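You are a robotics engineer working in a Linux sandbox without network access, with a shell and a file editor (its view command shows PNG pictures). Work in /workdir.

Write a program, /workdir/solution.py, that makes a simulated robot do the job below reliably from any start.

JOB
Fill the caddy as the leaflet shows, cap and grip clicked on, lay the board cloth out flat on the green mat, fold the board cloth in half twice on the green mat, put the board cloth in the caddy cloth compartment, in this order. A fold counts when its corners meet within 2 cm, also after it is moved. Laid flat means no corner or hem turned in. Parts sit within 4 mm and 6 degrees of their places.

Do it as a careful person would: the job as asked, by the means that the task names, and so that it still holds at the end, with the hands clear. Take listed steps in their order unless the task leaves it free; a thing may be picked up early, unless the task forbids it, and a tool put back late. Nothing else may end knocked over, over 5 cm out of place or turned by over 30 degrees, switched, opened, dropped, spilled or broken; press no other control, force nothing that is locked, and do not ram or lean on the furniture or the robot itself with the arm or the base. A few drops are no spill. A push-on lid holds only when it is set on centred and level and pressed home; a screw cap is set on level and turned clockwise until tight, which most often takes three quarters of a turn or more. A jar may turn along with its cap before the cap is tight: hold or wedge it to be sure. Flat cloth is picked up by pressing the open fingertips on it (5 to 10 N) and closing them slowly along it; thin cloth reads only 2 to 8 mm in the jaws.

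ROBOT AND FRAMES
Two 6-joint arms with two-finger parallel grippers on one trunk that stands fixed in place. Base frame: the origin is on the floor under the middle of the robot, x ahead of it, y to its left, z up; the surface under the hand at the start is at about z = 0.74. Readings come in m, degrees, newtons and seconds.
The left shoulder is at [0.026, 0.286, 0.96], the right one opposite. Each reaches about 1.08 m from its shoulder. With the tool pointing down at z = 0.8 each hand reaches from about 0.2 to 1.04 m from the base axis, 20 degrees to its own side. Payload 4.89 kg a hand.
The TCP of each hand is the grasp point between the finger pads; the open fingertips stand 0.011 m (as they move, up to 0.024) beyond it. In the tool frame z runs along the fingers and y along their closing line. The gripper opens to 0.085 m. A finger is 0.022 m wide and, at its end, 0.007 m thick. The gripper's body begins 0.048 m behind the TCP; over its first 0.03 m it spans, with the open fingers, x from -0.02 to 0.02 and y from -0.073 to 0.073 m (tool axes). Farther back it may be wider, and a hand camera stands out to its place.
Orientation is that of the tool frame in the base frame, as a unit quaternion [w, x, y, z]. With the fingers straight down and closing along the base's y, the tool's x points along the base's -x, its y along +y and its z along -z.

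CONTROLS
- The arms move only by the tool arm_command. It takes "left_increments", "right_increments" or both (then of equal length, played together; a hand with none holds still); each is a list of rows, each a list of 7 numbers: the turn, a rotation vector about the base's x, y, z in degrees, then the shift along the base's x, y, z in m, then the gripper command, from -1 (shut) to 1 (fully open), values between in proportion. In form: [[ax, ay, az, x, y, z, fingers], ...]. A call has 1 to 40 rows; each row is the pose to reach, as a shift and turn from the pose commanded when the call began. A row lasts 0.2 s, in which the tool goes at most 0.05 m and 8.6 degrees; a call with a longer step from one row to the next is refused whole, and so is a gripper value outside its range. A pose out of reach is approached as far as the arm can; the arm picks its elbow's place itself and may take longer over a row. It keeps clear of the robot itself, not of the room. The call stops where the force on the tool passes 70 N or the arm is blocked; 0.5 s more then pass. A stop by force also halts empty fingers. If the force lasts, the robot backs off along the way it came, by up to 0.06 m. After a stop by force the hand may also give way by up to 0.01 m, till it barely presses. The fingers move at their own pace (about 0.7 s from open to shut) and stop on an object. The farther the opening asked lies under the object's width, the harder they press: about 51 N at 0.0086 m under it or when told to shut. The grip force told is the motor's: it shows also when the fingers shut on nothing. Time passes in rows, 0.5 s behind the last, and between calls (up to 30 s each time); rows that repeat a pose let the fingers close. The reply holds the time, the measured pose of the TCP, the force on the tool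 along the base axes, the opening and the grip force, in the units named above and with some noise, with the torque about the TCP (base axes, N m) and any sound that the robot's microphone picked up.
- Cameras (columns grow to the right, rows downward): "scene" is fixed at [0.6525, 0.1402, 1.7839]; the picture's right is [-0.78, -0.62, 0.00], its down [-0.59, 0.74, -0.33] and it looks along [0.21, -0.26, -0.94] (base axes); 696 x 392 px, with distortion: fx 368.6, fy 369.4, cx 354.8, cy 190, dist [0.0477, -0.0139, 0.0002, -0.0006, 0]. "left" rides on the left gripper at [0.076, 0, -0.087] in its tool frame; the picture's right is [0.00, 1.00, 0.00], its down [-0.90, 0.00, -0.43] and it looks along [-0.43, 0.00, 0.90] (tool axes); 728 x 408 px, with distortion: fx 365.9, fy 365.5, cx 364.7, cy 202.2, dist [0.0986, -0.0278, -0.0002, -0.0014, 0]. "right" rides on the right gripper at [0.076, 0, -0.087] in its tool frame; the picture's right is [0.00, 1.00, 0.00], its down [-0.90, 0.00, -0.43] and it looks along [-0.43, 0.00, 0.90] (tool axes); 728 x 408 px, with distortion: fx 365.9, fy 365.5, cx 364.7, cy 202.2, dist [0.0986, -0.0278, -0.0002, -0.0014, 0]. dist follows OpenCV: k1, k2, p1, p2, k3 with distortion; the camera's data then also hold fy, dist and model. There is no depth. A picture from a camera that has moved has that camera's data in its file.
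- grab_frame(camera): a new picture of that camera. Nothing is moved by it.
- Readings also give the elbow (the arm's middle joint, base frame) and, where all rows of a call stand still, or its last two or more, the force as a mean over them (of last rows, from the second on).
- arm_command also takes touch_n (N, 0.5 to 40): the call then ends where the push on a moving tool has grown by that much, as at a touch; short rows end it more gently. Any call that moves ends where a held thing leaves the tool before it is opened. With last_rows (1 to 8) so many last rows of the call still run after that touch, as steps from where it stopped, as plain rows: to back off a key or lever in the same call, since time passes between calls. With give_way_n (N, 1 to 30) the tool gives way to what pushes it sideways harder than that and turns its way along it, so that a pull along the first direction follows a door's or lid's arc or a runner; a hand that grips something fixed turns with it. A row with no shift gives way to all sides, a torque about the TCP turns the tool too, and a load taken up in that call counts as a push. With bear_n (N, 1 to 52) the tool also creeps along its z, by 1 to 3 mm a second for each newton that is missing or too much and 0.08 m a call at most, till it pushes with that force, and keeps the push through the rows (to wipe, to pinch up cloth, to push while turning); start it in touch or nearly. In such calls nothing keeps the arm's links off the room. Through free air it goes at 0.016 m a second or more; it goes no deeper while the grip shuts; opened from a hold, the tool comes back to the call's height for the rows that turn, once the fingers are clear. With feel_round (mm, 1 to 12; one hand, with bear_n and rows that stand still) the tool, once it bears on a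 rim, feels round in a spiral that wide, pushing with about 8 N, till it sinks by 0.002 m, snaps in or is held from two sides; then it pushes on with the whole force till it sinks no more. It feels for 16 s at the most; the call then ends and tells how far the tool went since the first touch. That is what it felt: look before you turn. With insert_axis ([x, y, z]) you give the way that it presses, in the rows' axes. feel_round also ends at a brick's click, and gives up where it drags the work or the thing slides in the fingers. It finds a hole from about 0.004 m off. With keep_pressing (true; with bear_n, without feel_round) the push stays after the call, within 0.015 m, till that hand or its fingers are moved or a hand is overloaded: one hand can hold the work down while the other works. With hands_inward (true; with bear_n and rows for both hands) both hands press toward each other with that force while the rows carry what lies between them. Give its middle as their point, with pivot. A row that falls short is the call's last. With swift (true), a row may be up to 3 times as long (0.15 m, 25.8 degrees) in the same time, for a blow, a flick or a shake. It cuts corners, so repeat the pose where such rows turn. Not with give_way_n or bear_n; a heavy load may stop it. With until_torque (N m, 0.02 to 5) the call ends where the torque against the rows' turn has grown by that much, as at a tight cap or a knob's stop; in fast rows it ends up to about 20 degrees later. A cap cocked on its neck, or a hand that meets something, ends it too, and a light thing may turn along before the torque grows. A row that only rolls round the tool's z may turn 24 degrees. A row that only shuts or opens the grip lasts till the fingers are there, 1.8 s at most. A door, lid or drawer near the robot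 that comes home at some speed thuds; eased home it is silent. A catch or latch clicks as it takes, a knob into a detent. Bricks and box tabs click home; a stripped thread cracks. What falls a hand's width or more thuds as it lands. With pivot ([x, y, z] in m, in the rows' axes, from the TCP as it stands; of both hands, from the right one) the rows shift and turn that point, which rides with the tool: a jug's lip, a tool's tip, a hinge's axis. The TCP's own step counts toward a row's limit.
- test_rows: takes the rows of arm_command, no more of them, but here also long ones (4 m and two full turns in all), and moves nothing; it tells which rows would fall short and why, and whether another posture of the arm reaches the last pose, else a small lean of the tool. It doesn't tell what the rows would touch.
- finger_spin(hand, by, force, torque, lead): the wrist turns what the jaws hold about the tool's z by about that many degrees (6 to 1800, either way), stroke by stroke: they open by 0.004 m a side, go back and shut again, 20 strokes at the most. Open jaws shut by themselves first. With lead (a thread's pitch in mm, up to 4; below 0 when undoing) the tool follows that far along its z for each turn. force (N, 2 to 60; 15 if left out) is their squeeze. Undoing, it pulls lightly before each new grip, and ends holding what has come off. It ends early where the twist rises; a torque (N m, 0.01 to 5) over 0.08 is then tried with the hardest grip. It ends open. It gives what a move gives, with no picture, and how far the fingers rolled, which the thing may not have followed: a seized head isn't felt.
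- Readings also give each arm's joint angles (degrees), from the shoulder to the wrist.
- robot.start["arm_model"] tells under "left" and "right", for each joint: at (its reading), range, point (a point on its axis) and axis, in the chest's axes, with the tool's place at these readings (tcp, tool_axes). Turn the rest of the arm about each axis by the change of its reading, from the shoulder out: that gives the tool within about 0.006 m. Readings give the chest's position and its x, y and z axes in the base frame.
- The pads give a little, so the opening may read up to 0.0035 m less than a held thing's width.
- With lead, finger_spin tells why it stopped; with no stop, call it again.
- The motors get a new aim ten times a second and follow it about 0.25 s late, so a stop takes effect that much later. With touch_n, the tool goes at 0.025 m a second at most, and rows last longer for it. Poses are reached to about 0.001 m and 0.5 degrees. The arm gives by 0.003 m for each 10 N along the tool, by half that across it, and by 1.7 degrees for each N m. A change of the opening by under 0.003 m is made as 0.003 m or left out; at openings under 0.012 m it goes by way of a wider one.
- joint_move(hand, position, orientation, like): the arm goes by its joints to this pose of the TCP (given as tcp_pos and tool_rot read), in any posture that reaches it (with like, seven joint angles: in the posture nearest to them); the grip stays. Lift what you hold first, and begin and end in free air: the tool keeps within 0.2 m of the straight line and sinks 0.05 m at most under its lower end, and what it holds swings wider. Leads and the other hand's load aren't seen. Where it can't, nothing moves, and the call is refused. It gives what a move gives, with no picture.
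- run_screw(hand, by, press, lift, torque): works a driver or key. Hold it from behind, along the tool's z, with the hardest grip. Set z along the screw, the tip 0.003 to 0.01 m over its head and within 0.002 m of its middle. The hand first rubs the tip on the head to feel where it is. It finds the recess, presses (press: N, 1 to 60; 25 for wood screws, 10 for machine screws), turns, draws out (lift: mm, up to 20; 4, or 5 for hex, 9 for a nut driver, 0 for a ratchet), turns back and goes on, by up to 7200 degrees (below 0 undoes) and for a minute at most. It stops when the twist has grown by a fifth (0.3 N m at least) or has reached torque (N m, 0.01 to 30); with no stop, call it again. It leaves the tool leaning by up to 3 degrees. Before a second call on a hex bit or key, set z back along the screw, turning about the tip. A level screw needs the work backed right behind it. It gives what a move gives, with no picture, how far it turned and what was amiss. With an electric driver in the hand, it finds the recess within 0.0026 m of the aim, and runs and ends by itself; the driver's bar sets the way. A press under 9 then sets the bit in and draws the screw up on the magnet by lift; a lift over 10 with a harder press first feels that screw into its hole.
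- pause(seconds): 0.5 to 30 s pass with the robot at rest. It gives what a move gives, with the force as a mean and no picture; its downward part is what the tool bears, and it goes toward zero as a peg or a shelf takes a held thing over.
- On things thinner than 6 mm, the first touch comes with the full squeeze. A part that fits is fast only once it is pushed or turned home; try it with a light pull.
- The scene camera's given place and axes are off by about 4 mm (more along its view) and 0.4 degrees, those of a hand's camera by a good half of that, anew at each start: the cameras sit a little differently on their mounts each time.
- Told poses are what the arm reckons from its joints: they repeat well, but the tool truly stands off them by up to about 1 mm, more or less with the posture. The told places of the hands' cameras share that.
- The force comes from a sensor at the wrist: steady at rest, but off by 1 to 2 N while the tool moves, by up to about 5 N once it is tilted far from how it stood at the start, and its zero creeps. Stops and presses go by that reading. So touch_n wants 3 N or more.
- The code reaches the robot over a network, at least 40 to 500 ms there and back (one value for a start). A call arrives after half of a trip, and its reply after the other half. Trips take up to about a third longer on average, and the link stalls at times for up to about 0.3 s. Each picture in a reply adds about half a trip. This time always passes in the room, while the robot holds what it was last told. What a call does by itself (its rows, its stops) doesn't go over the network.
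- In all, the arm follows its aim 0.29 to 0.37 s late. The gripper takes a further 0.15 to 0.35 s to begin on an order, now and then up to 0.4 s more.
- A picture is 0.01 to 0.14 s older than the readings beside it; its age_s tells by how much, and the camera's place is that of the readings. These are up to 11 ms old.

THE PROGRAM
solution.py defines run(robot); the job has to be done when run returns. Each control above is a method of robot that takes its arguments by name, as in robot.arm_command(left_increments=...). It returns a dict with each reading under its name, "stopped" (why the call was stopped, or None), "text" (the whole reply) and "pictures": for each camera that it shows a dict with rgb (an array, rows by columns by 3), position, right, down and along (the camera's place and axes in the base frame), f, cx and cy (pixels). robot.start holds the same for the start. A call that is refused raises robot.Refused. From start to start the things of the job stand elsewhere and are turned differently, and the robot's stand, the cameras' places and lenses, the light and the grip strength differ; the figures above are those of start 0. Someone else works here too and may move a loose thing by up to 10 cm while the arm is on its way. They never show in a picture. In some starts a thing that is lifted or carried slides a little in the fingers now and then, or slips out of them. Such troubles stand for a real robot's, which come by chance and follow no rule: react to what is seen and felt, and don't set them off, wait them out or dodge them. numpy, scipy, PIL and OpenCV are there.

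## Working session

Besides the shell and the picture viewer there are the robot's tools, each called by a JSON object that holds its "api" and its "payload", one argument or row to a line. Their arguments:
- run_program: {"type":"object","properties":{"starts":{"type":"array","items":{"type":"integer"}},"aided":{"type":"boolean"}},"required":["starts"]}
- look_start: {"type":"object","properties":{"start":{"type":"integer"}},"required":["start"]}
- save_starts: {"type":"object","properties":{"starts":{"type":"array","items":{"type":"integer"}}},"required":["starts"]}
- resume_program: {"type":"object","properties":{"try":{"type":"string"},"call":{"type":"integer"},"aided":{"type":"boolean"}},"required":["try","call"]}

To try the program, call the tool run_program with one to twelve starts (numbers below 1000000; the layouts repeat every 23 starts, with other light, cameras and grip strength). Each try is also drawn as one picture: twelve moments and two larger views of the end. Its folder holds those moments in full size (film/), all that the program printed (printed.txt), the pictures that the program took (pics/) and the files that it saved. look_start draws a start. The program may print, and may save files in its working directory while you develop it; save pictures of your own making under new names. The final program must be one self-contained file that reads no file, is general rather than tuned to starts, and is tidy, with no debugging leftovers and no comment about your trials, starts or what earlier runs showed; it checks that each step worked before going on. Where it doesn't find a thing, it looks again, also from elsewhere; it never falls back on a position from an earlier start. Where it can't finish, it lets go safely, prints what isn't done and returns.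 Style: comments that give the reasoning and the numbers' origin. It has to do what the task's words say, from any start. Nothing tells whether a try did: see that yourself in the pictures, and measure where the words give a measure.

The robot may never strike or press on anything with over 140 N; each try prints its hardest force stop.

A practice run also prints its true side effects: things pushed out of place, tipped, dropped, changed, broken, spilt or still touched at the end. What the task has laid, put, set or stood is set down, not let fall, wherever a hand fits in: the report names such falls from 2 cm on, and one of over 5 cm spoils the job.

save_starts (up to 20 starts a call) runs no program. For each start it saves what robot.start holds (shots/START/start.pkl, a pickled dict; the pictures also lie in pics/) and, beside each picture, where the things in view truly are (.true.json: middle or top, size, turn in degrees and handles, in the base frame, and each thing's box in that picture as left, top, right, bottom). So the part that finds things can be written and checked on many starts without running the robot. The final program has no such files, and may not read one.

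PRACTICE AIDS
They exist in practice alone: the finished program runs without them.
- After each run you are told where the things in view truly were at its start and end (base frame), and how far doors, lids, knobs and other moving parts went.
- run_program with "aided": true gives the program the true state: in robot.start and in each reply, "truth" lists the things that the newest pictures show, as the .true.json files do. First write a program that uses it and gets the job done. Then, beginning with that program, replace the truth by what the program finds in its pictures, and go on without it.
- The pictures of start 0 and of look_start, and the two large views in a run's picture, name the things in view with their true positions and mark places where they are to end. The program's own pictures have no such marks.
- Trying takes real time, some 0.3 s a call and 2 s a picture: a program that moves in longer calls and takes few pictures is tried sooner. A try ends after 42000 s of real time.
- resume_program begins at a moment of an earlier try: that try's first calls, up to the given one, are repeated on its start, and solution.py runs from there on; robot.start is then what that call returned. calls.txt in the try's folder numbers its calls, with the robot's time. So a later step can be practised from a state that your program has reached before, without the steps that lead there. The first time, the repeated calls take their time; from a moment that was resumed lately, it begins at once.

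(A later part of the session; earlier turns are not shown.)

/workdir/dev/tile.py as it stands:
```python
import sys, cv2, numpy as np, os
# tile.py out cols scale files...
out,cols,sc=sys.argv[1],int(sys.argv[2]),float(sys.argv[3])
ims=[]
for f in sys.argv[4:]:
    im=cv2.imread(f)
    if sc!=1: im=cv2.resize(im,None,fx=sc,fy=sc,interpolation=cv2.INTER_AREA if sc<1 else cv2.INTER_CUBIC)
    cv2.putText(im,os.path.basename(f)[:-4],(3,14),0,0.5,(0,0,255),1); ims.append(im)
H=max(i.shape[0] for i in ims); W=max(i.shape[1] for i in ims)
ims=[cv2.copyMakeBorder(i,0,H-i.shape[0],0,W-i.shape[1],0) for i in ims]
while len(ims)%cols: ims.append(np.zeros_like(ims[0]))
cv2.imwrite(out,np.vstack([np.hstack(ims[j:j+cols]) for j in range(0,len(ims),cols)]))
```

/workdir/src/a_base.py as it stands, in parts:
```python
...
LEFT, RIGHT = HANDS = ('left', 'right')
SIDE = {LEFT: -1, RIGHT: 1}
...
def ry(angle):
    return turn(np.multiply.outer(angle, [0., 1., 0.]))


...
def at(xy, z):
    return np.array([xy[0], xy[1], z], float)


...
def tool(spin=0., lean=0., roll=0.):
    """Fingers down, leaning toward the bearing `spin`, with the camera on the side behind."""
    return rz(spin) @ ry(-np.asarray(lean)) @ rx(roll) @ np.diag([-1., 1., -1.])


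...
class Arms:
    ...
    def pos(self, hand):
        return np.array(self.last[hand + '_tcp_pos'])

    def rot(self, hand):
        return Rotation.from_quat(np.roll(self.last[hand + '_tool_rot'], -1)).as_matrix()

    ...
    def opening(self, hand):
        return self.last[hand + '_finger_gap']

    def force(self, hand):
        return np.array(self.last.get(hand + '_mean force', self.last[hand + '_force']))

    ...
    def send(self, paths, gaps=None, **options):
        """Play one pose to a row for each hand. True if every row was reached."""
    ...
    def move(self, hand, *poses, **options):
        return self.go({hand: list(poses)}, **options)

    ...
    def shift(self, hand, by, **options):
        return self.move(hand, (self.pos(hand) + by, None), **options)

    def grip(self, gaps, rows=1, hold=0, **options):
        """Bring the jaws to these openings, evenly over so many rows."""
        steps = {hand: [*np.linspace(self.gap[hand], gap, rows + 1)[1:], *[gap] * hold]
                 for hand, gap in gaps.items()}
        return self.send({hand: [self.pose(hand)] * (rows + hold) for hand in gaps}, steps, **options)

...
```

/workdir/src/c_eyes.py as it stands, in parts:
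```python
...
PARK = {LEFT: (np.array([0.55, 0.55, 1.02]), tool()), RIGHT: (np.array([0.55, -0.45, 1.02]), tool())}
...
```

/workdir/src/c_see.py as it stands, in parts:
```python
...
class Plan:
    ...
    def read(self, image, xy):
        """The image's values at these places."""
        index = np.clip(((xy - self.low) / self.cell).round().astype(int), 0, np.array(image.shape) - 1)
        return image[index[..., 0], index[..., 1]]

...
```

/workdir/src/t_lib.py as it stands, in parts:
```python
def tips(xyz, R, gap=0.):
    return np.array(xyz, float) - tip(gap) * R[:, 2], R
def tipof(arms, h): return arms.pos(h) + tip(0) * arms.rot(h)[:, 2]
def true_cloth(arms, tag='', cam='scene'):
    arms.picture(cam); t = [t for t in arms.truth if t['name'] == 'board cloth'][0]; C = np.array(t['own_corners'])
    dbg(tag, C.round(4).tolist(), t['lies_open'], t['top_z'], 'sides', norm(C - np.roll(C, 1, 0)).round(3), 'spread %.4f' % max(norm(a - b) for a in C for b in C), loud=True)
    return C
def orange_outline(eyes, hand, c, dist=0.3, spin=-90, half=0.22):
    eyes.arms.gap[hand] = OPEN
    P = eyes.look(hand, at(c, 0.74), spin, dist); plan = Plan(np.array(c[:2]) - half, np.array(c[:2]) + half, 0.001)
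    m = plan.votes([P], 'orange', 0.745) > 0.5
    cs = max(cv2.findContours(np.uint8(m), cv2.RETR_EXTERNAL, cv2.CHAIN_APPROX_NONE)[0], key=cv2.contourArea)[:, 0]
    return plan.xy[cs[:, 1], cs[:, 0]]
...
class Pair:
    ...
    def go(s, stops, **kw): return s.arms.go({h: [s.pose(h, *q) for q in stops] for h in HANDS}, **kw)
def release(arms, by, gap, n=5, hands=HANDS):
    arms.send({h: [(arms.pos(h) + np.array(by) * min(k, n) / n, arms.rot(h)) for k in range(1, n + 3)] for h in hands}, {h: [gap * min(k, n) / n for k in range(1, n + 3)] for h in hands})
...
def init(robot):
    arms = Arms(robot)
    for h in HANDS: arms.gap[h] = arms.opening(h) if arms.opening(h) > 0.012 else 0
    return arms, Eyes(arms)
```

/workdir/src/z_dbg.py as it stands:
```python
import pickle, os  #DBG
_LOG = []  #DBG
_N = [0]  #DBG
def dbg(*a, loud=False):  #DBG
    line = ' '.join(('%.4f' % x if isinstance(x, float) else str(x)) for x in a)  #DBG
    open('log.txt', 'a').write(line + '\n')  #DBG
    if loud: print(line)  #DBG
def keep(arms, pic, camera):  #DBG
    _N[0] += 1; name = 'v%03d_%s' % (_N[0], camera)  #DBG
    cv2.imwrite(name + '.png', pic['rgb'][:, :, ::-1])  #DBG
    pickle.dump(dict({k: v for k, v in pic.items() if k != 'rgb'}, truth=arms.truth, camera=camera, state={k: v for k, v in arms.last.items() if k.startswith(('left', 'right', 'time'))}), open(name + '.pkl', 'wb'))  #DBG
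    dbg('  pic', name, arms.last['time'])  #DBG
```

{"api": "resume_program", "payload": {
  "try": "052_start9",
  "call": 106,
  "aided": true
}}

```text
start 9: the program ran to its end; ended at 370 s after 25 calls; force stops 0; side effects: none; picture: runs/061_start9/film.png
truly, at the start (base frame, m): kit caddy middle [0.881, -0.304, 0.758], turned -89.0 degrees; kit pen middle [0.945, -0.528, 0.812], turned -90.0 degrees; kit pen middle [0.945, -0.436, 0.812], turned -90.0 degrees; kit pen middle [0.945, -0.574, 0.812], turned -90.0 degrees; kit pen middle [0.945, -0.482, 0.812], turned -90.0 degrees; cleaner bottle middle [0.956, -0.623, 0.798], turned 35.0 degrees; eraser pad middle [0.653, -0.49, 0.751], turned -156.0 degrees; spray cap middle [1.027, -0.49, 0.755], turned 69.0 degrees; eraser grip middle [0.789, -0.506, 0.751], turned -138.0 degrees; board cloth middle [0.882, 0.263, 0.758], its own corners [[0.772, 0.229, 0.742], [0.879, 0.228, 0.741], [0.927, 0.386, 0.745], [0.921, 0.161, 0.743]], 30% lying open; green mat top [0.835, 0.008, 0.742], turned -90.0 degrees; caddy cloth compartment top [0.829, -0.305, 0.744], turned -89.0 degrees
truly, at the end (base frame, m): kit caddy middle [0.757, -0.299, 0.758], turned -92.0 degrees; kit pen middle [0.945, -0.528, 0.812], turned -90.0 degrees; kit pen middle [0.945, -0.436, 0.812], turned -90.0 degrees; kit pen middle [0.945, -0.574, 0.812], turned -90.0 degrees; kit pen middle [0.945, -0.482, 0.812], turned -90.0 degrees; cleaner bottle middle [0.956, -0.623, 0.798], turned 35.0 degrees; eraser pad middle [0.653, -0.49, 0.751], turned -156.0 degrees; spray cap middle [1.027, -0.49, 0.755], turned 69.0 degrees; eraser grip middle [0.789, -0.506, 0.751], turned -138.0 degrees; board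 cloth middle [0.701, -0.298, 0.75], its own corners [[0.779, -0.225, 0.745], [0.747, -0.23, 0.745], [0.71, -0.231, 0.745], [0.759, -0.222, 0.746]], 27% lying open; green mat top [0.835, 0.008, 0.742], turned -90.0 degrees; caddy cloth compartment top [0.705, -0.298, 0.744], turned -92.0 degrees
0.0036 [0.7248 0.0094 0.743 ]
pinched [[0.85, 0.084, 0.744], [0.849, 0.076, 0.743], [0.844, 0.078, 0.743], [0.835, 0.079, 0.748]] 0.2500 0.7650 sides [0.016 0.008 0.005 0.01 ] spread 0.0163
pulled [[0.713, 0.085, 0.745], [0.714, 0.078, 0.744], [0.711, 0.08, 0.743], [0.696, 0.078, 0.749]] 0.2600 0.7710 sides [0.019 0.007 0.004 0.016] spread 0.0188
0.5630000000000002 0.012500000000000205 [ 0.558 -0.064] [0.712 0.089]
edge [[0.713, 0.085, 0.745], [0.713, 0.078, 0.744], [0.71, 0.08, 0.743], [0.695, 0.079, 0.749]] 0.2700 0.7620 sides [0.019 0.007 0.004 0.016] spread 0.0194
[(0.0036, array([0.06, 3.62, 3.69])), (0.0036, array([-4.93, -3.53,  2.94]))]
faces [[0.712, 0.084, 0.745], [0.712, 0.078, 0.744], [0.709, 0.08, 0.743], [0.692, 0.082, 0.748]] 0.2700 0.7620 sides [0.02  0.006 0.004 0.018] spread 0.0208
hang [[0.688, 0.083, 0.787], [0.677, 0.077, 0.785], [0.675, 0.078, 0.786], [0.689, 0.079, 0.807]] 0.0600 0.9390 sides [0.02  0.013 0.002 0.025] spread 0.0253
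down [[0.778, -0.225, 0.745], [0.747, -0.229, 0.745], [0.71, -0.231, 0.745], [0.759, -0.222, 0.746]] 0.2400 0.7790 sides [0.019 0.031 0.037 0.05 ] spread 0.0683
stowed [[0.779, -0.225, 0.745], [0.747, -0.23, 0.745], [0.71, -0.231, 0.745], [0.759, -0.222, 0.746]] 0.2700 0.7630 sides [0.02  0.032 0.037 0.05 ] spread 0.0693
```

```bash
cd /workdir; d=$(ls -d runs/* | tail -1); grep '!' $d/log.txt | cut -c1-200; python3 dev/tile.py dev/a.png 3 0.7 $d/v00*_left.png $d/v00*_right.png
```

```text
(no output)
```

View /workdir/dev/a.png

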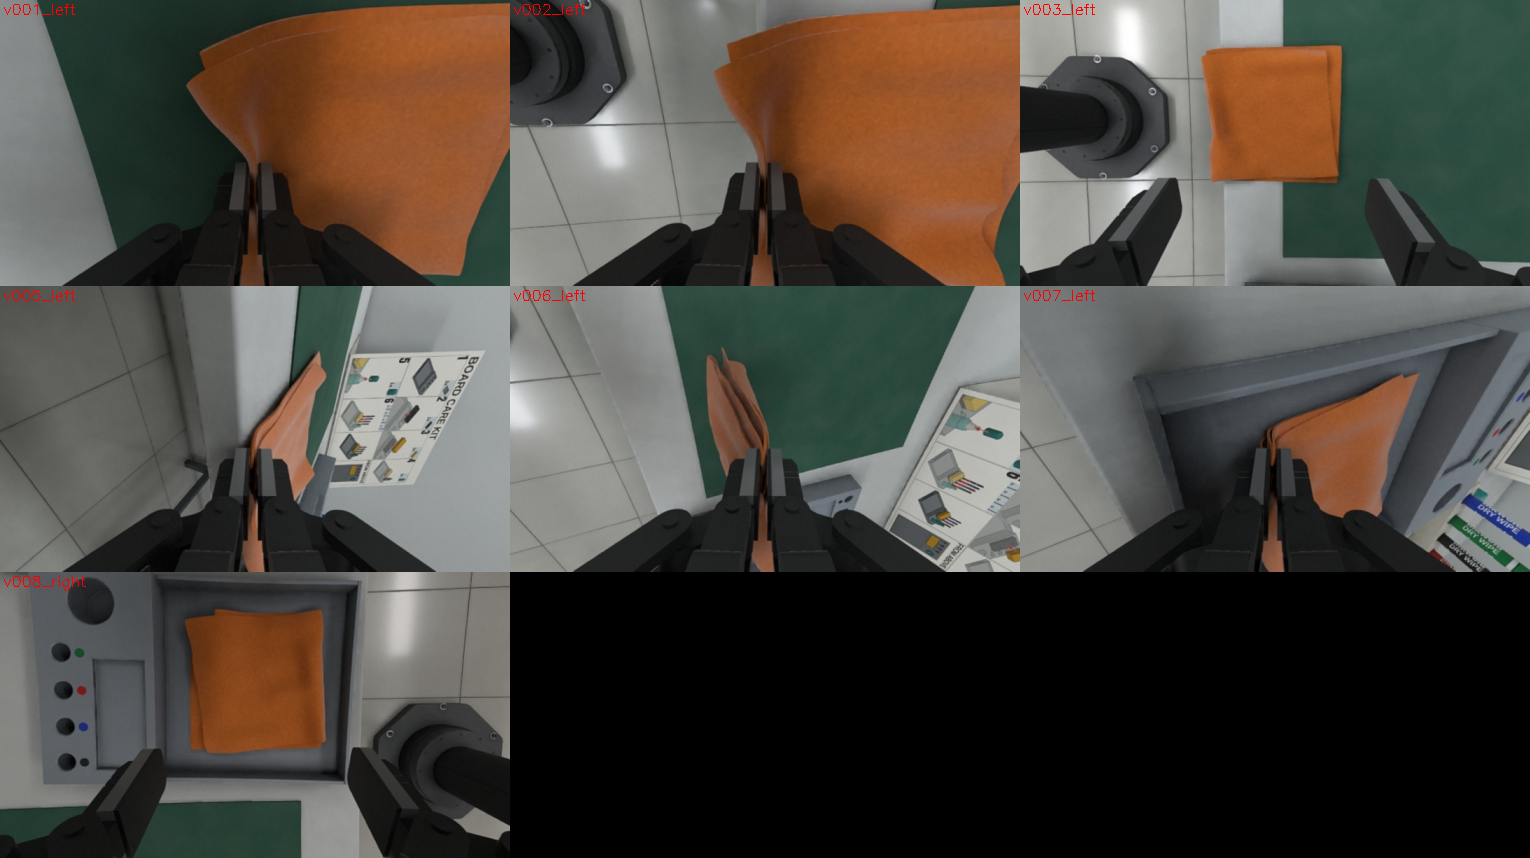

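```bash
cd /workdir; cat > src/t_f.py <<'EOF'
def run(robot):
    arms, eyes = init(robot); L, H = HANDS
    x, y = 0.695, 0.010; G = 0.046; inside = 0.034; T = 5; R = ry(-T) @ tool(90)
    pose = lambda x, y, z, T, g=0.: tips([x, y, z], ry(-T) @ tool(90), g)
    arms.gap[H] = G; xm = x + inside - G / 2
    arms.go({L: [PARK[L], PARK[L]], H: [pose(xm, -0.2, 0.9, T, G), pose(xm, y, 0.85, T, G)]})
    arms.move(H, pose(xm, y, 0.76, T, G), hold=1); arms.move(H, pose(xm, y, 0.735, T, G), touch_n=4)
    n = 8
    arms.send({H: [(arms.pos(H) + [(G + 0.006) / 2 * min(k, n) / n, 0, 0], R) for k in range(1, n + 3)]}, {H: [G * (1 - min(k, n) / n) for k in range(1, n + 3)]}, bear_n=8, insert_axis=[0, 0, -1])
    print(arms.opening(H), tipof(arms, H)); true_cloth(arms, 'pinched', H); xm = tipof(arms, H)[0]
    arms.move(H, pose(xm + 0.01, y, 0.78, 5), pose(xm + 0.04, y, 0.85, 5), pose(xm + 0.07, y, 0.92, 5), step=0.02, hold=2); true_cloth(arms, 'hang', H)
    cx, cy = 0.705, -0.298; W = 0.802
    arms.move(H, pose(W - 0.03, cy, 0.92, 5), step=0.03, hold=2, ease=True)
    arms.move(H, *[pose(x, cy, z, t) for x, z, t in [(W - 0.02, 0.895, 5), (W - 0.012, 0.89, 10), (W - 0.02, 0.865, 15), (W - 0.05, 0.845, 20), (W - 0.09, 0.815, 25), (W - 0.135, 0.775, 28), (W - 0.155, 0.76, 30)]], step=0.015, hold=1); true_cloth(arms, 'down', H)
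    arms.grip({H: 0.022}, rows=2)
    arms.move(H, (arms.pos(H) + [-0.02, 0, 0.034], None), (arms.pos(H) + [-0.04, 0, 0.12], None), step=0.02)
    O = orange_outline(eyes, H, [cx, cy], 0.3, 90); true_cloth(arms, 'stowed')
EOF
dev/build.sh a_base.py z_dbg.py b_things.py c_see.py c_eyes.py t_lib.py t_f.py
```

```text
985 ../solution.py
```

{"api": "resume_program", "payload": {
  "try": "052_start9",
  "call": 106,
  "aided": true
}}

```text
start 9: the program ran to its end; ended at 337 s after 15 calls; force stops 0; side effects: none; picture: runs/062_start9/film.png
truly, at the start (base frame, m): kit caddy middle [0.881, -0.304, 0.758], turned -89.0 degrees; kit pen middle [0.945, -0.528, 0.812], turned -90.0 degrees; kit pen middle [0.945, -0.436, 0.812], turned -90.0 degrees; kit pen middle [0.945, -0.574, 0.812], turned -90.0 degrees; kit pen middle [0.945, -0.482, 0.812], turned -90.0 degrees; cleaner bottle middle [0.956, -0.623, 0.798], turned 35.0 degrees; eraser pad middle [0.653, -0.49, 0.751], turned -156.0 degrees; spray cap middle [1.027, -0.49, 0.755], turned 69.0 degrees; eraser grip middle [0.789, -0.506, 0.751], turned -138.0 degrees; board cloth middle [0.882, 0.263, 0.758], its own corners [[0.772, 0.229, 0.742], [0.879, 0.228, 0.741], [0.927, 0.386, 0.745], [0.921, 0.161, 0.743]], 30% lying open; green mat top [0.835, 0.008, 0.742], turned -90.0 degrees; caddy cloth compartment top [0.829, -0.305, 0.744], turned -89.0 degrees
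truly, at the end (base frame, m): kit caddy middle [0.757, -0.299, 0.758], turned -92.0 degrees; kit pen middle [0.945, -0.528, 0.812], turned -90.0 degrees; kit pen middle [0.945, -0.436, 0.812], turned -90.0 degrees; kit pen middle [0.945, -0.574, 0.812], turned -90.0 degrees; kit pen middle [0.945, -0.482, 0.812], turned -90.0 degrees; cleaner bottle middle [0.956, -0.623, 0.798], turned 35.0 degrees; eraser pad middle [0.653, -0.49, 0.751], turned -156.0 degrees; spray cap middle [1.027, -0.49, 0.755], turned 69.0 degrees; eraser grip middle [0.789, -0.506, 0.751], turned -138.0 degrees; board cloth middle [0.701, -0.297, 0.751], its own corners [[0.776, -0.224, 0.746], [0.776, -0.231, 0.745], [0.753, -0.213, 0.745], [0.761, -0.248, 0.751]], 26% lying open; green mat top [0.835, 0.008, 0.742], turned -90.0 degrees; caddy cloth compartment top [0.705, -0.298, 0.744], turned -92.0 degrees
0.004 [0.7312 0.0115 0.7445]
pinched [[0.853, 0.084, 0.743], [0.852, 0.076, 0.744], [0.844, 0.078, 0.743], [0.842, 0.08, 0.747]] 0.2500 0.7670 sides [0.012 0.008 0.008 0.005] spread 0.0124
hang [[0.796, 0.08, 0.787], [0.786, 0.067, 0.785], [0.771, 0.074, 0.79], [0.806, 0.061, 0.802]] 0.1000 0.9350 sides [0.026 0.017 0.017 0.039] spread 0.0392
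down [[0.776, -0.223, 0.746], [0.775, -0.231, 0.745], [0.753, -0.213, 0.745], [0.761, -0.249, 0.751]] 0.2400 0.7840 sides [0.03  0.008 0.028 0.037] spread 0.0374
stowed [[0.776, -0.224, 0.746], [0.776, -0.231, 0.745], [0.753, -0.213, 0.745], [0.761, -0.248, 0.751]] 0.2600 0.7760 sides [0.029 0.007 0.029 0.036] spread 0.0364
```

```bash
cd /workdir; d=$(ls -d runs/* | tail -1); grep '!' $d/log.txt | cut -c1-200; python3 dev/tile.py dev/a.png 2 0.7 $d/v00*_right.png
```

```text
(no output)
```

View /workdir/dev/a.png

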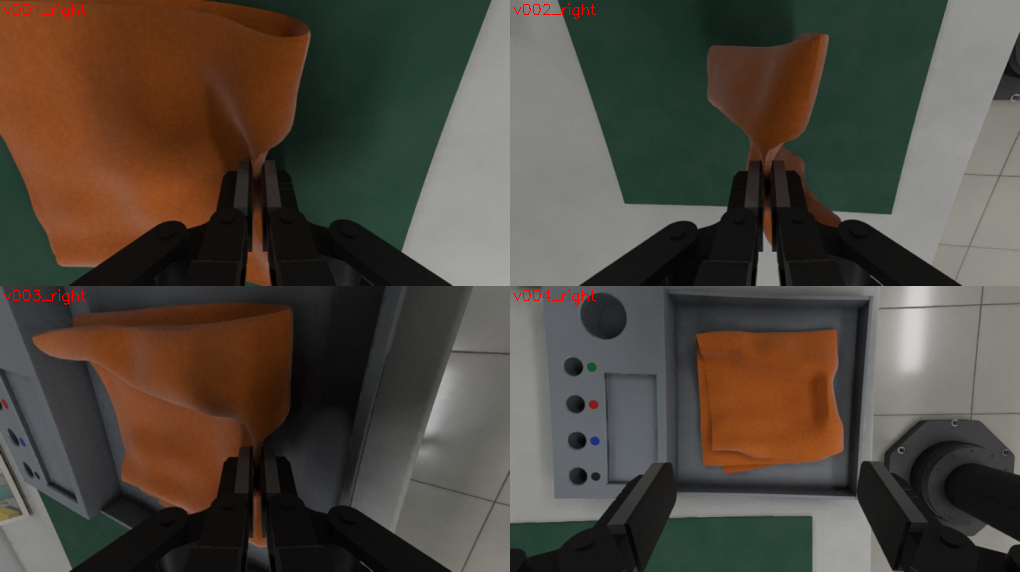

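```bash
cd /workdir; cat > src/t_f.py <<'EOF'
def scoop(arms, h, xy, R, G, towards, n=8):
    arms.gap[h] = G
    arms.move(h, tips(at(xy, 0.80), R, G), tips(at(xy, 0.76), R, G), hold=1); arms.move(h, tips(at(xy, 0.735), R, G), touch_n=4)
    arms.send({h: [(arms.pos(h) + np.array(towards) * G / 2 * min(k, n) / n, R) for k in range(1, n + 3)]}, {h: [G * (1 - min(k, n) / n) for k in range(1, n + 3)]}, bear_n=8, insert_axis=[0, 0, -1])
    print(arms.opening(h), tipof(arms, h)); true_cloth(arms, 'pinched', h)
def run(robot):
    arms, eyes = init(robot); L, H = HANDS
    x, y = 0.849, 0.008; G = 0.046; inside = 0.037; xm = x - inside + G / 2
    ori = lambda h, T, lean: ry(-T) @ tool(SIDE[h] * 90, lean)
    pose = lambda h, x, y, z, T, lean=11: tips([x, y - SIDE[h] * 0.059, z], ori(h, T, lean))
    arms.move(L, ([xm, y + 0.059, 0.88], ori(L, -5, 0)))
    scoop(arms, L, [xm, y + 0.059], ori(L, -5, 0), G, [-1, 0, 0]); x1 = tipof(arms, L)[0]
    arms.go({L: [pose(L, x1, y, 0.752, -5, 5), pose(L, x1, y, 0.752, -5, 21)], H: [([0.75, -0.25, 0.9], ori(H, -5, 5)), ([xm, y - 0.1, 0.86], ori(H, -5, 5))]})
    scoop(arms, H, [xm, y - 0.059], ori(H, -5, 2), G, [-1, 0, 0])
    arms.go({h: [pose(h, x1 - 0.01, y, 0.78, 0), pose(h, x1 - 0.04, y, 0.85, 5), pose(h, x1 - 0.07, y, 0.92, 10)] for h in HANDS}, step=0.02, hold=2); true_cloth(arms, 'hang', L)
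    cx, cy = 0.705, -0.298; W = 0.802
    arms.go({h: pose(h, W - 0.03, cy, 0.92, 25) for h in HANDS}, step=0.03, hold=2, ease=True)
    arms.go({h: [pose(h, x, cy, z, t) for x, z, t in [(W - 0.015, 0.89, 25), (W - 0.025, 0.865, 25), (W - 0.055, 0.845, 25), (W - 0.09, 0.815, 25), (W - 0.13, 0.775, 28), (W - 0.15, 0.76, 30)]] for h in HANDS}, step=0.015, hold=1); true_cloth(arms, 'down', L)
    arms.grip({h: 0.022 for h in HANDS}, rows=2)
    arms.go({h: [(arms.pos(h) + [-0.02, 0, 0.034], None), (arms.pos(h) + [-0.04, 0, 0.12], None)] for h in HANDS}, step=0.02); arms.move(L, PARK[L])
    O = orange_outline(eyes, H, [cx, cy], 0.3, 90); true_cloth(arms, 'stowed')
EOF
dev/build.sh a_base.py z_dbg.py b_things.py c_see.py c_eyes.py t_lib.py t_f.py
```

```text
989 ../solution.py
```

{"api": "resume_program", "payload": {
  "try": "052_start9",
  "call": 106,
  "aided": true
}}

```text
start 9: the program ran to its end; ended at 358 s after 21 calls; force stops 0; side effects: none; picture: runs/063_start9/film.png
truly, at the start (base frame, m): kit caddy middle [0.881, -0.304, 0.758], turned -89.0 degrees; kit pen middle [0.945, -0.528, 0.812], turned -90.0 degrees; kit pen middle [0.945, -0.436, 0.812], turned -90.0 degrees; kit pen middle [0.945, -0.574, 0.812], turned -90.0 degrees; kit pen middle [0.945, -0.482, 0.812], turned -90.0 degrees; cleaner bottle middle [0.956, -0.623, 0.798], turned 35.0 degrees; eraser pad middle [0.653, -0.49, 0.751], turned -156.0 degrees; spray cap middle [1.027, -0.49, 0.755], turned 69.0 degrees; eraser grip middle [0.789, -0.506, 0.751], turned -138.0 degrees; board cloth middle [0.882, 0.263, 0.758], its own corners [[0.772, 0.229, 0.742], [0.879, 0.228, 0.741], [0.927, 0.386, 0.745], [0.921, 0.161, 0.743]], 30% lying open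; green mat top [0.835, 0.008, 0.742], turned -90.0 degrees; caddy cloth compartment top [0.829, -0.305, 0.744], turned -89.0 degrees
truly, at the end (base frame, m): kit caddy middle [0.757, -0.299, 0.758], turned -92.0 degrees; kit pen middle [0.945, -0.528, 0.812], turned -90.0 degrees; kit pen middle [0.945, -0.436, 0.812], turned -90.0 degrees; kit pen middle [0.945, -0.574, 0.812], turned -90.0 degrees; kit pen middle [0.945, -0.482, 0.812], turned -90.0 degrees; cleaner bottle middle [0.956, -0.623, 0.798], turned 35.0 degrees; eraser pad middle [0.653, -0.49, 0.751], turned -156.0 degrees; spray cap middle [1.027, -0.49, 0.755], turned 69.0 degrees; eraser grip middle [0.789, -0.506, 0.751], turned -138.0 degrees; board cloth middle [0.697, -0.293, 0.752], its own corners [[0.617, -0.215, 0.758], [0.629, -0.226, 0.753], [0.79, -0.316, 0.761], [0.612, -0.218, 0.749]], 29% lying open; green mat top [0.835, 0.008, 0.742], turned -90.0 degrees; caddy cloth compartment top [0.705, -0.298, 0.744], turned -92.0 degrees
0.004 [0.8139 0.067  0.7445]
pinched [[0.815, 0.085, 0.747], [0.815, 0.076, 0.746], [0.838, 0.068, 0.743], [0.817, 0.076, 0.772]] 0.2500 0.7730 sides [0.027 0.009 0.025 0.037] spread 0.0367
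0.002 [ 0.8148 -0.0512  0.7441]
pinched [[0.812, 0.085, 0.745], [0.812, 0.075, 0.747], [0.841, 0.068, 0.745], [0.814, 0.085, 0.771]] 0.2300 0.7850 sides [0.026 0.01  0.03  0.041] spread 0.0412
hang [[0.745, 0.085, 0.919], [0.745, 0.076, 0.919], [0.842, -0.003, 0.828], [0.74, 0.081, 0.945]] 0.1300 0.9500 sides [0.027 0.009 0.155 0.176] spread 0.1765
down [[0.653, -0.221, 0.761], [0.653, -0.23, 0.76], [0.789, -0.32, 0.767], [0.64, -0.225, 0.783]] 0.2500 0.7890 sides [0.026 0.009 0.163 0.177] spread 0.1774
stowed [[0.617, -0.215, 0.758], [0.629, -0.226, 0.753], [0.79, -0.316, 0.761], [0.612, -0.218, 0.749]] 0.2900 0.7870 sides [0.011 0.017 0.185 0.204] spread 0.2035
```

```bash
cd /workdir; d=$(ls -d runs/* | tail -1); grep '!' $d/log.txt | cut -c1-200; python3 dev/tile.py dev/a.png 3 0.7 $(ls $d/v0*.png | grep -v scene)
```

```text
(no output)
```

View /workdir/dev/a.png

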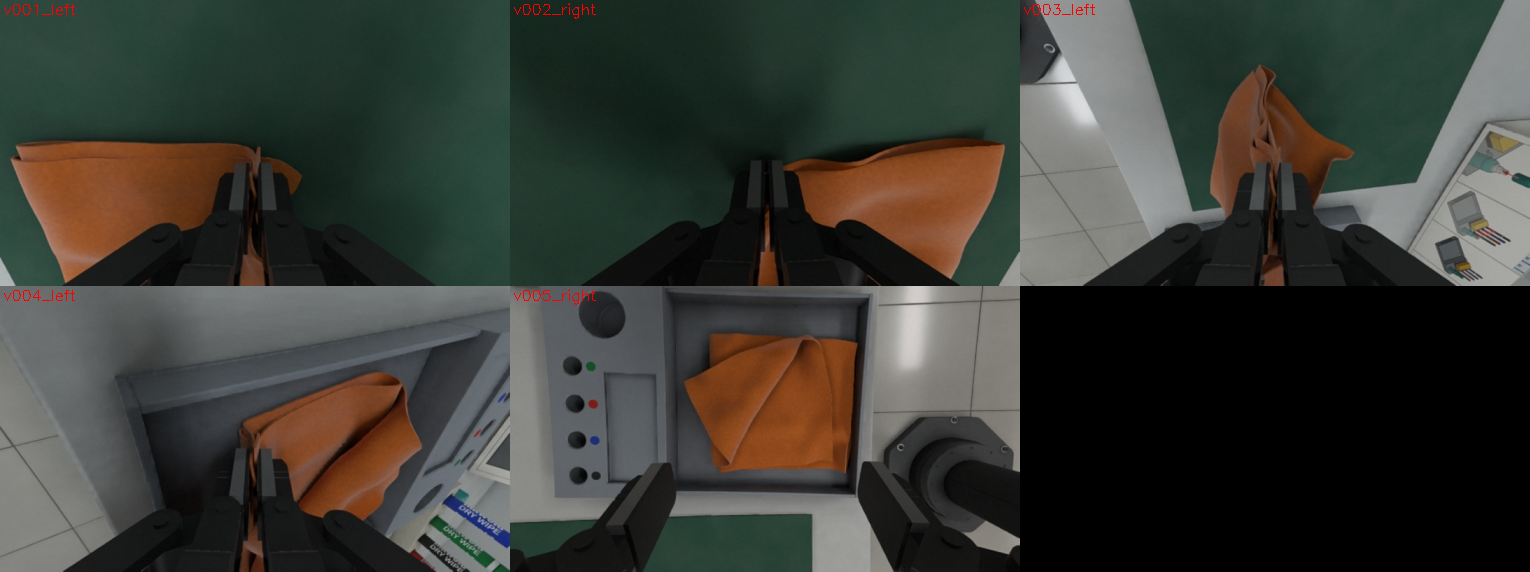

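```bash
cd /workdir; cat > src/t_f.py <<'EOF'
def run(robot):
    arms, eyes = init(robot); L, H = HANDS
    x, y = 0.695, 0.010; G = 0.046; inside = 0.034; xm = x + inside - G / 2; T = 5; lean = {L: 1, H: 20}
    pose = lambda h, x, y, z, T, g=0.: tips([x, y - SIDE[h] * 0.059, z + 0.003 * (h == H)], ry(-T) @ tool(SIDE[h] * 90, lean[h]), g)
    arms.gap.update({h: G for h in HANDS})
    arms.go({h: [pose(h, xm, y - SIDE[h] * 0.05, 0.88, T, G), pose(h, xm, y, 0.80, T, G), pose(h, xm, y, 0.76, T, G)] for h in HANDS}, hold=1)
    for h in HANDS: arms.move(h, pose(h, xm, y, 0.732, T, G), touch_n=4)
    n = 8
    arms.send({h: [(arms.pos(h) + [(G + 0.006) / 2 * min(k, n) / n, 0, 0], arms.rot(h)) for k in range(1, n + 3)] for h in HANDS}, {h: [G * (1 - min(k, n) / n) for k in range(1, n + 3)] for h in HANDS}, bear_n=8, insert_axis=[0, 0, -1])
    print([(arms.opening(h), tipof(arms, h)) for h in HANDS]); true_cloth(arms, 'pinched', L); xm = tipof(arms, L)[0]
    arms.go({h: [pose(h, xm + 0.005, y, 0.78, 5), pose(h, xm + 0.03, y, 0.85, 5), pose(h, xm + 0.06, y, 0.92, 5)] for h in HANDS}, step=0.02, hold=2); true_cloth(arms, 'hang', L)
    cx, cy = 0.705, -0.298; W = 0.802
    arms.go({h: pose(h, W - 0.04, cy, 0.92, 28) for h in HANDS}, step=0.03, hold=2, ease=True)
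    arms.go({h: [pose(h, x, cy, z, t) for x, z, t in [(W - 0.03, 0.895, 30), (W - 0.012, 0.892, 33), (W - 0.02, 0.865, 32), (W - 0.05, 0.845, 25), (W - 0.09, 0.815, 18), (W - 0.135, 0.775, 12), (W - 0.15, 0.755, 8), (W - 0.155, 0.749, 5)]] for h in HANDS}, step=0.015, hold=1); true_cloth(arms, 'down', L)
    release(arms, [-0.006, 0, 0], 0.024)
    arms.go({h: (arms.pos(h) + [0, 0, 0.12], None) for h in HANDS}, step=0.02); arms.move(L, PARK[L])
    O = orange_outline(eyes, H, [cx, cy], 0.3, 90); true_cloth(arms, 'stowed')
EOF
dev/build.sh a_base.py z_dbg.py b_things.py c_see.py c_eyes.py t_lib.py t_f.py
```

```text
985 ../solution.py
```

{"api": "resume_program", "payload": {
  "try": "052_start9",
  "call": 106,
  "aided": true
}}

```text
start 9: the program ran to its end; ended at 344 s after 16 calls; force stops 0; side effects: none; picture: runs/064_start9/film.png
truly, at the start (base frame, m): kit caddy middle [0.881, -0.304, 0.758], turned -89.0 degrees; kit pen middle [0.945, -0.528, 0.812], turned -90.0 degrees; kit pen middle [0.945, -0.436, 0.812], turned -90.0 degrees; kit pen middle [0.945, -0.574, 0.812], turned -90.0 degrees; kit pen middle [0.945, -0.482, 0.812], turned -90.0 degrees; cleaner bottle middle [0.956, -0.623, 0.798], turned 35.0 degrees; eraser pad middle [0.653, -0.49, 0.751], turned -156.0 degrees; spray cap middle [1.027, -0.49, 0.755], turned 69.0 degrees; eraser grip middle [0.789, -0.506, 0.751], turned -138.0 degrees; board cloth middle [0.882, 0.263, 0.758], its own corners [[0.772, 0.229, 0.742], [0.879, 0.228, 0.741], [0.927, 0.386, 0.745], [0.921, 0.161, 0.743]], 30% lying open; green mat top [0.835, 0.008, 0.742], turned -90.0 degrees; caddy cloth compartment top [0.829, -0.305, 0.744], turned -89.0 degrees
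truly, at the end (base frame, m): kit caddy middle [0.757, -0.299, 0.758], turned -92.0 degrees; kit pen middle [0.945, -0.528, 0.812], turned -90.0 degrees; kit pen middle [0.945, -0.436, 0.812], turned -90.0 degrees; kit pen middle [0.945, -0.574, 0.812], turned -90.0 degrees; kit pen middle [0.945, -0.482, 0.812], turned -90.0 degrees; cleaner bottle middle [0.956, -0.623, 0.798], turned 35.0 degrees; eraser pad middle [0.653, -0.49, 0.751], turned -156.0 degrees; spray cap middle [1.027, -0.49, 0.755], turned 69.0 degrees; eraser grip middle [0.789, -0.506, 0.751], turned -138.0 degrees; board cloth middle [0.701, -0.311, 0.753], its own corners [[0.79, -0.286, 0.746], [0.756, -0.299, 0.745], [0.755, -0.226, 0.745], [0.747, -0.231, 0.747]], 27% lying open; green mat top [0.835, 0.008, 0.742], turned -90.0 degrees; caddy cloth compartment top [0.705, -0.298, 0.744], turned -92.0 degrees
[(0.0088, array([0.7308, 0.0676, 0.7449])), (0.0036, array([ 0.7312, -0.0465,  0.7472]))]
pinched [[0.851, 0.081, 0.743], [0.851, 0.076, 0.743], [0.844, 0.078, 0.743], [0.845, 0.074, 0.748]] 0.2200 0.7670 sides [0.01  0.005 0.007 0.006] spread 0.0105
hang [[0.8, 0.018, 0.753], [0.783, 0.018, 0.755], [0.783, 0.071, 0.784], [0.81, 0.062, 0.809]] 0.0800 0.9390 sides [0.072 0.017 0.06  0.038] spread 0.0747
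down [[0.791, -0.287, 0.746], [0.756, -0.299, 0.745], [0.756, -0.226, 0.745], [0.747, -0.232, 0.747]] 0.2400 0.7780 sides [0.07  0.037 0.073 0.011] spread 0.0730
stowed [[0.79, -0.286, 0.746], [0.756, -0.299, 0.745], [0.755, -0.226, 0.745], [0.747, -0.231, 0.747]] 0.2700 0.7740 sides [0.07  0.036 0.073 0.01 ] spread 0.0730
```

```bash
cd /workdir; d=$(ls -d runs/* | tail -1); grep '!' $d/log.txt | cut -c1-200; python3 dev/tile.py dev/a.png 2 0.7 $(ls $d/v0*.png | grep -v scene)
```

```text
(no output)
```

View /workdir/dev/a.png

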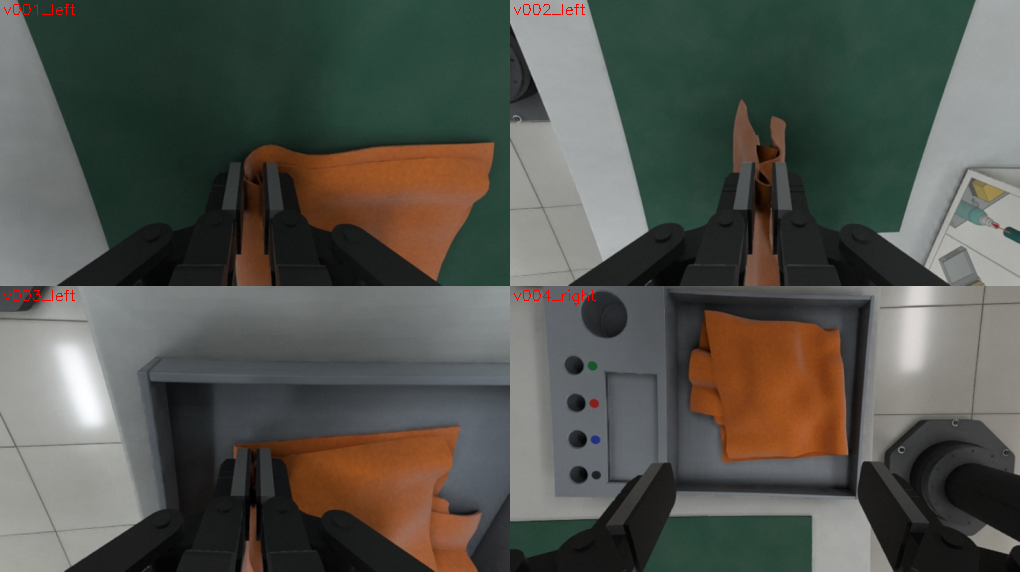

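```bash
cd /workdir; cat > src/t_f.py <<'EOF'
def spine(O):
    y = (O[:, 1].max() + O[:, 1].min()) / 2
    return O[abs(O[:, 1] - y) < 0.02, 0].min(), y
def run(robot):
    arms, eyes = init(robot); L, Rr = HANDS
    x, y = 0.695, 0.010; G = 0.046; inside = 0.034; T = 5; R = ry(-T) @ tool(-90)
    arms.gap[L] = G; xm = x + inside - G / 2
    arms.move(L, tips([xm, y, 0.85], R, G), tips([xm, y, 0.76], R, G), hold=1); arms.move(L, tips([xm, y, 0.735], R, G), touch_n=4)
    n = 8
    arms.send({L: [(arms.pos(L) + [(G + 0.01) / 2 * min(k, n) / n, 0, 0], R) for k in range(1, n + 3)]}, {L: [G * (1 - min(k, n) / n) for k in range(1, n + 3)]}, bear_n=8, insert_axis=[0, 0, -1])
    print(arms.opening(L), tipof(arms, L)); true_cloth(arms, 'pinched', L)
    p = arms.pos(L); arms.move(L, (p + [0, 0, 0.004], R), (p + [0.548 - x, 0, 0.002], R), step=0.012, hold=1); true_cloth(arms, 'pulled')
    release(arms, [-0.015, 0, 0], 0.04, hands=[L]); arms.shift(L, [0, 0, 0.1])
    O = orange_outline(eyes, LEFT, [0.64, 0.01], 0.3); x, y = spine(O); print(x, y, O.min(0), O.max(0)); true_cloth(arms, 'edge')
    pose = lambda h, x, y, z, T, g=0.: tips([x, y - SIDE[h] * 0.059, z], ry(-T) @ tool(SIDE[h] * 90, 11), g)
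    y -= 0.002; arms.gap.update({L: 0.05, Rr: 0.05})
    arms.go({h: [pose(h, 0.56, y - SIDE[h] * 0.05, 0.9, 40), pose(h, 0.53, y, 0.80, 65), pose(h, 0.53, y, 0.745, 65), pose(h, 0.580, y, 0.743, 65)] for h in HANDS}, step=0.025, hold=1)
    arms.grip({h: 0 for h in HANDS}, rows=5, hold=2); print([(arms.opening(h), arms.force(h)) for h in HANDS]); true_cloth(arms, 'faces')
    arms.go({h: [pose(h, 0.59, y, 0.78, 55), pose(h, 0.63, y, 0.85, 30), pose(h, 0.68, y, 0.92, 20)] for h in HANDS}, step=0.02, hold=2); true_cloth(arms, 'hang', L)
    cx, cy = 0.705, -0.298; W = 0.802
    arms.go({h: pose(h, W - 0.05, cy, 0.92, 25) for h in HANDS}, step=0.03, hold=2, ease=True)
    arms.go({h: [pose(h, x, cy, z, t) for x, z, t in [(W - 0.04, 0.887, 28), (W + 0.002, 0.887, 30)]] for h in HANDS}, step=0.012, hold=1); true_cloth(arms, 'wall', L)
    arms.go({h: [pose(h, x, cy, z, t) for x, z, t in [(W - 0.002, 0.868, 30), (W - 0.035, 0.85, 28), (W - 0.08, 0.82, 28), (W - 0.13, 0.778, 30), (W - 0.155, 0.76, 35)]] for h in HANDS}, step=0.015, hold=1); true_cloth(arms, 'down', L)
    arms.grip({h: 0.018 for h in HANDS}, rows=2)
    arms.go({h: [(arms.pos(h) + [-0.018, 0, 0.034], None), (arms.pos(h) + [-0.04, 0, 0.12], None)] for h in HANDS}, step=0.02); arms.move(L, PARK[L])
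    O = orange_outline(eyes, Rr, [cx, cy], 0.3, 90); true_cloth(arms, 'stowed')
EOF
dev/build.sh a_base.py z_dbg.py b_things.py c_see.py c_eyes.py t_lib.py t_f.py
```

```text
994 ../solution.py
```

{"api": "resume_program", "payload": {
  "try": "052_start9",
  "call": 106,
  "aided": true
}}

```text
start 9: the program ran to its end; ended at 377 s after 27 calls; force stops 0; side effects: none; picture: runs/065_start9/film.png
truly, at the start (base frame, m): kit caddy middle [0.881, -0.304, 0.758], turned -89.0 degrees; kit pen middle [0.945, -0.528, 0.812], turned -90.0 degrees; kit pen middle [0.945, -0.436, 0.812], turned -90.0 degrees; kit pen middle [0.945, -0.574, 0.812], turned -90.0 degrees; kit pen middle [0.945, -0.482, 0.812], turned -90.0 degrees; cleaner bottle middle [0.956, -0.623, 0.798], turned 35.0 degrees; eraser pad middle [0.653, -0.49, 0.751], turned -156.0 degrees; spray cap middle [1.027, -0.49, 0.755], turned 69.0 degrees; eraser grip middle [0.789, -0.506, 0.751], turned -138.0 degrees; board cloth middle [0.882, 0.263, 0.758], its own corners [[0.772, 0.229, 0.742], [0.879, 0.228, 0.741], [0.927, 0.386, 0.745], [0.921, 0.161, 0.743]], 30% lying open; green mat top [0.835, 0.008, 0.742], turned -90.0 degrees; caddy cloth compartment top [0.829, -0.305, 0.744], turned -89.0 degrees
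truly, at the end (base frame, m): kit caddy middle [0.757, -0.299, 0.758], turned -92.0 degrees; kit pen middle [0.945, -0.528, 0.812], turned -90.0 degrees; kit pen middle [0.945, -0.436, 0.812], turned -90.0 degrees; kit pen middle [0.945, -0.574, 0.812], turned -90.0 degrees; kit pen middle [0.945, -0.482, 0.812], turned -90.0 degrees; cleaner bottle middle [0.956, -0.623, 0.798], turned 35.0 degrees; eraser pad middle [0.653, -0.49, 0.751], turned -156.0 degrees; spray cap middle [1.027, -0.49, 0.755], turned 69.0 degrees; eraser grip middle [0.789, -0.506, 0.751], turned -138.0 degrees; board cloth middle [0.703, -0.298, 0.748], its own corners [[0.77, -0.216, 0.745], [0.77, -0.226, 0.745], [0.758, -0.223, 0.745], [0.756, -0.22, 0.749]], 27% lying open; green mat top [0.835, 0.008, 0.742], turned -90.0 degrees; caddy cloth compartment top [0.705, -0.298, 0.744], turned -92.0 degrees
0.0036 [0.7335 0.0095 0.7433]
pinched [[0.852, 0.084, 0.743], [0.851, 0.076, 0.744], [0.844, 0.078, 0.743], [0.84, 0.078, 0.748]] 0.2400 0.7880 sides [0.014 0.008 0.007 0.006] spread 0.0143
pulled [[0.708, 0.099, 0.745], [0.708, 0.091, 0.743], [0.701, 0.092, 0.743], [0.691, 0.09, 0.749]] 0.2400 0.7890 sides [0.02  0.008 0.007 0.012] spread 0.0196
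0.5600000000000002 0.020500000000000212 [ 0.553 -0.061] [0.722 0.102]
edge [[0.708, 0.099, 0.745], [0.708, 0.092, 0.743], [0.701, 0.092, 0.743], [0.692, 0.09, 0.749]] 0.2700 0.7620 sides [0.019 0.007 0.007 0.011] spread 0.0188
[(0.0044, array([0.1 , 3.43, 3.37])), (0.0028, array([-5.38, -3.44,  3.19]))]
faces [[0.707, 0.099, 0.745], [0.707, 0.092, 0.743], [0.7, 0.093, 0.743], [0.691, 0.09, 0.749]] 0.2600 0.7630 sides [0.019 0.007 0.007 0.011] spread 0.0188
hang [[0.69, 0.098, 0.794], [0.679, 0.093, 0.793], [0.676, 0.094, 0.8], [0.692, 0.09, 0.81]] 0.0700 0.9400 sides [0.018 0.012 0.008 0.019] spread 0.0216
wall [[0.803, -0.22, 0.762], [0.791, -0.223, 0.763], [0.788, -0.222, 0.769], [0.806, -0.223, 0.781]] 0.0700 0.9060 sides [0.019 0.012 0.007 0.022] spread 0.0234
down [[0.77, -0.216, 0.745], [0.77, -0.226, 0.745], [0.758, -0.223, 0.745], [0.755, -0.22, 0.749]] 0.2500 0.7780 sides [0.016 0.01  0.012 0.006] spread 0.0166
stowed [[0.77, -0.216, 0.745], [0.77, -0.226, 0.745], [0.758, -0.223, 0.745], [0.756, -0.22, 0.749]] 0.2700 0.7610 sides [0.015 0.01  0.012 0.005] spread 0.0157
```

```bash
cd /workdir; d=$(ls -d runs/* | tail -1); grep '!' $d/log.txt | cut -c1-200; python3 dev/tile.py dev/a.png 3 0.65 $(ls $d/v0*.png | grep -v scene)
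```

```text
(no output)
```

View /workdir/dev/a.png

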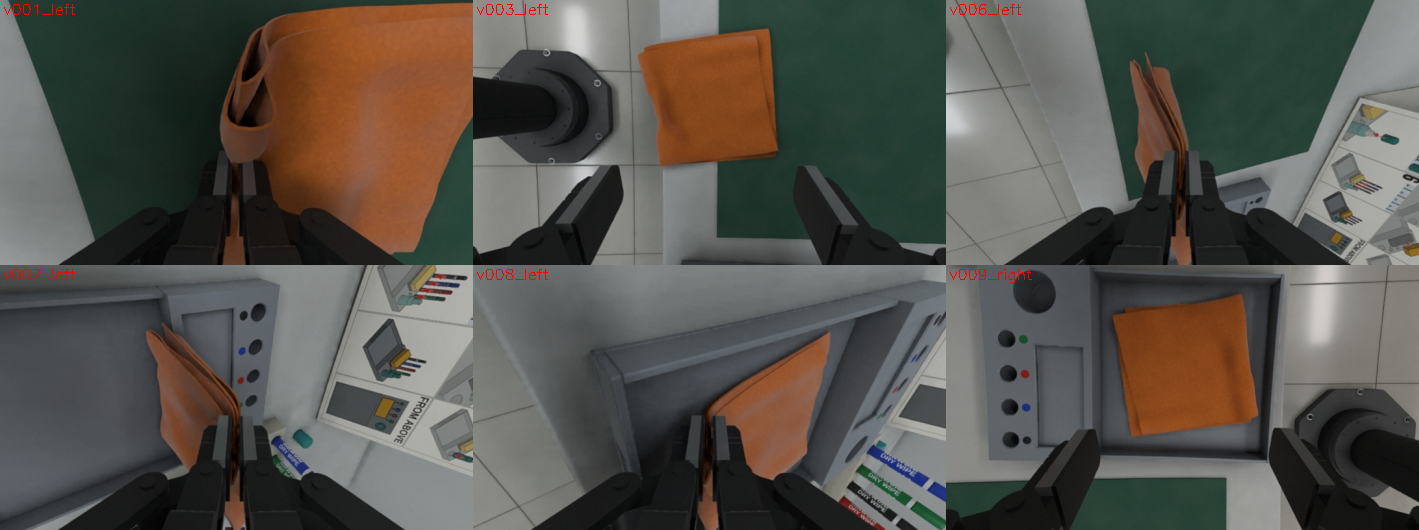

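```bash
cd /workdir; python3 - <<'EOF'
s=open('src/t_f.py').read()
a=s.index("    n = 8\n"); b=s.index("    O = orange_outline(eyes, LEFT, [0.64")
s=s[:a]+'''    n = 7; G1 = 0.013
    arms.send({L: [(arms.pos(L) + [(G - G1 + 0.006) / 2 * min(k, n) / n, 0, 0], R) for k in range(1, n + 3)]}, {L: [G + (G1 - G) * min(k, n) / n for k in range(1, n + 3)]}, bear_n=8, insert_axis=[0, 0, -1])
    print(arms.opening(L), tipof(arms, L)); true_cloth(arms, 'scooped', L); q = tipof(arms, L); R = ry(-45) @ tool(-90)
    arms.move(L, tips([q[0] - 0.012, y, 0.753], R, G1), hold=1); true_cloth(arms, 'tilted', L)
    arms.grip({L: 0}, rows=2, hold=2); print(arms.opening(L), arms.force(L)); true_cloth(arms, 'pinched', L)
    arms.shift(L, [0.552 - x, 0, 0], step=0.012, hold=1); true_cloth(arms, 'pulled')
    arms.grip({L: 0.025}, rows=2); p = arms.pos(L); arms.move(L, (p + [-0.03, 0, 0.02], R), (p + [-0.04, 0, 0.12], R))
'''+s[b:]
open('src/t_f.py','w').write(s)
EOF
dev/build.sh a_base.py z_dbg.py b_things.py c_see.py c_eyes.py t_lib.py t_f.py
```

```text
996 ../solution.py
```

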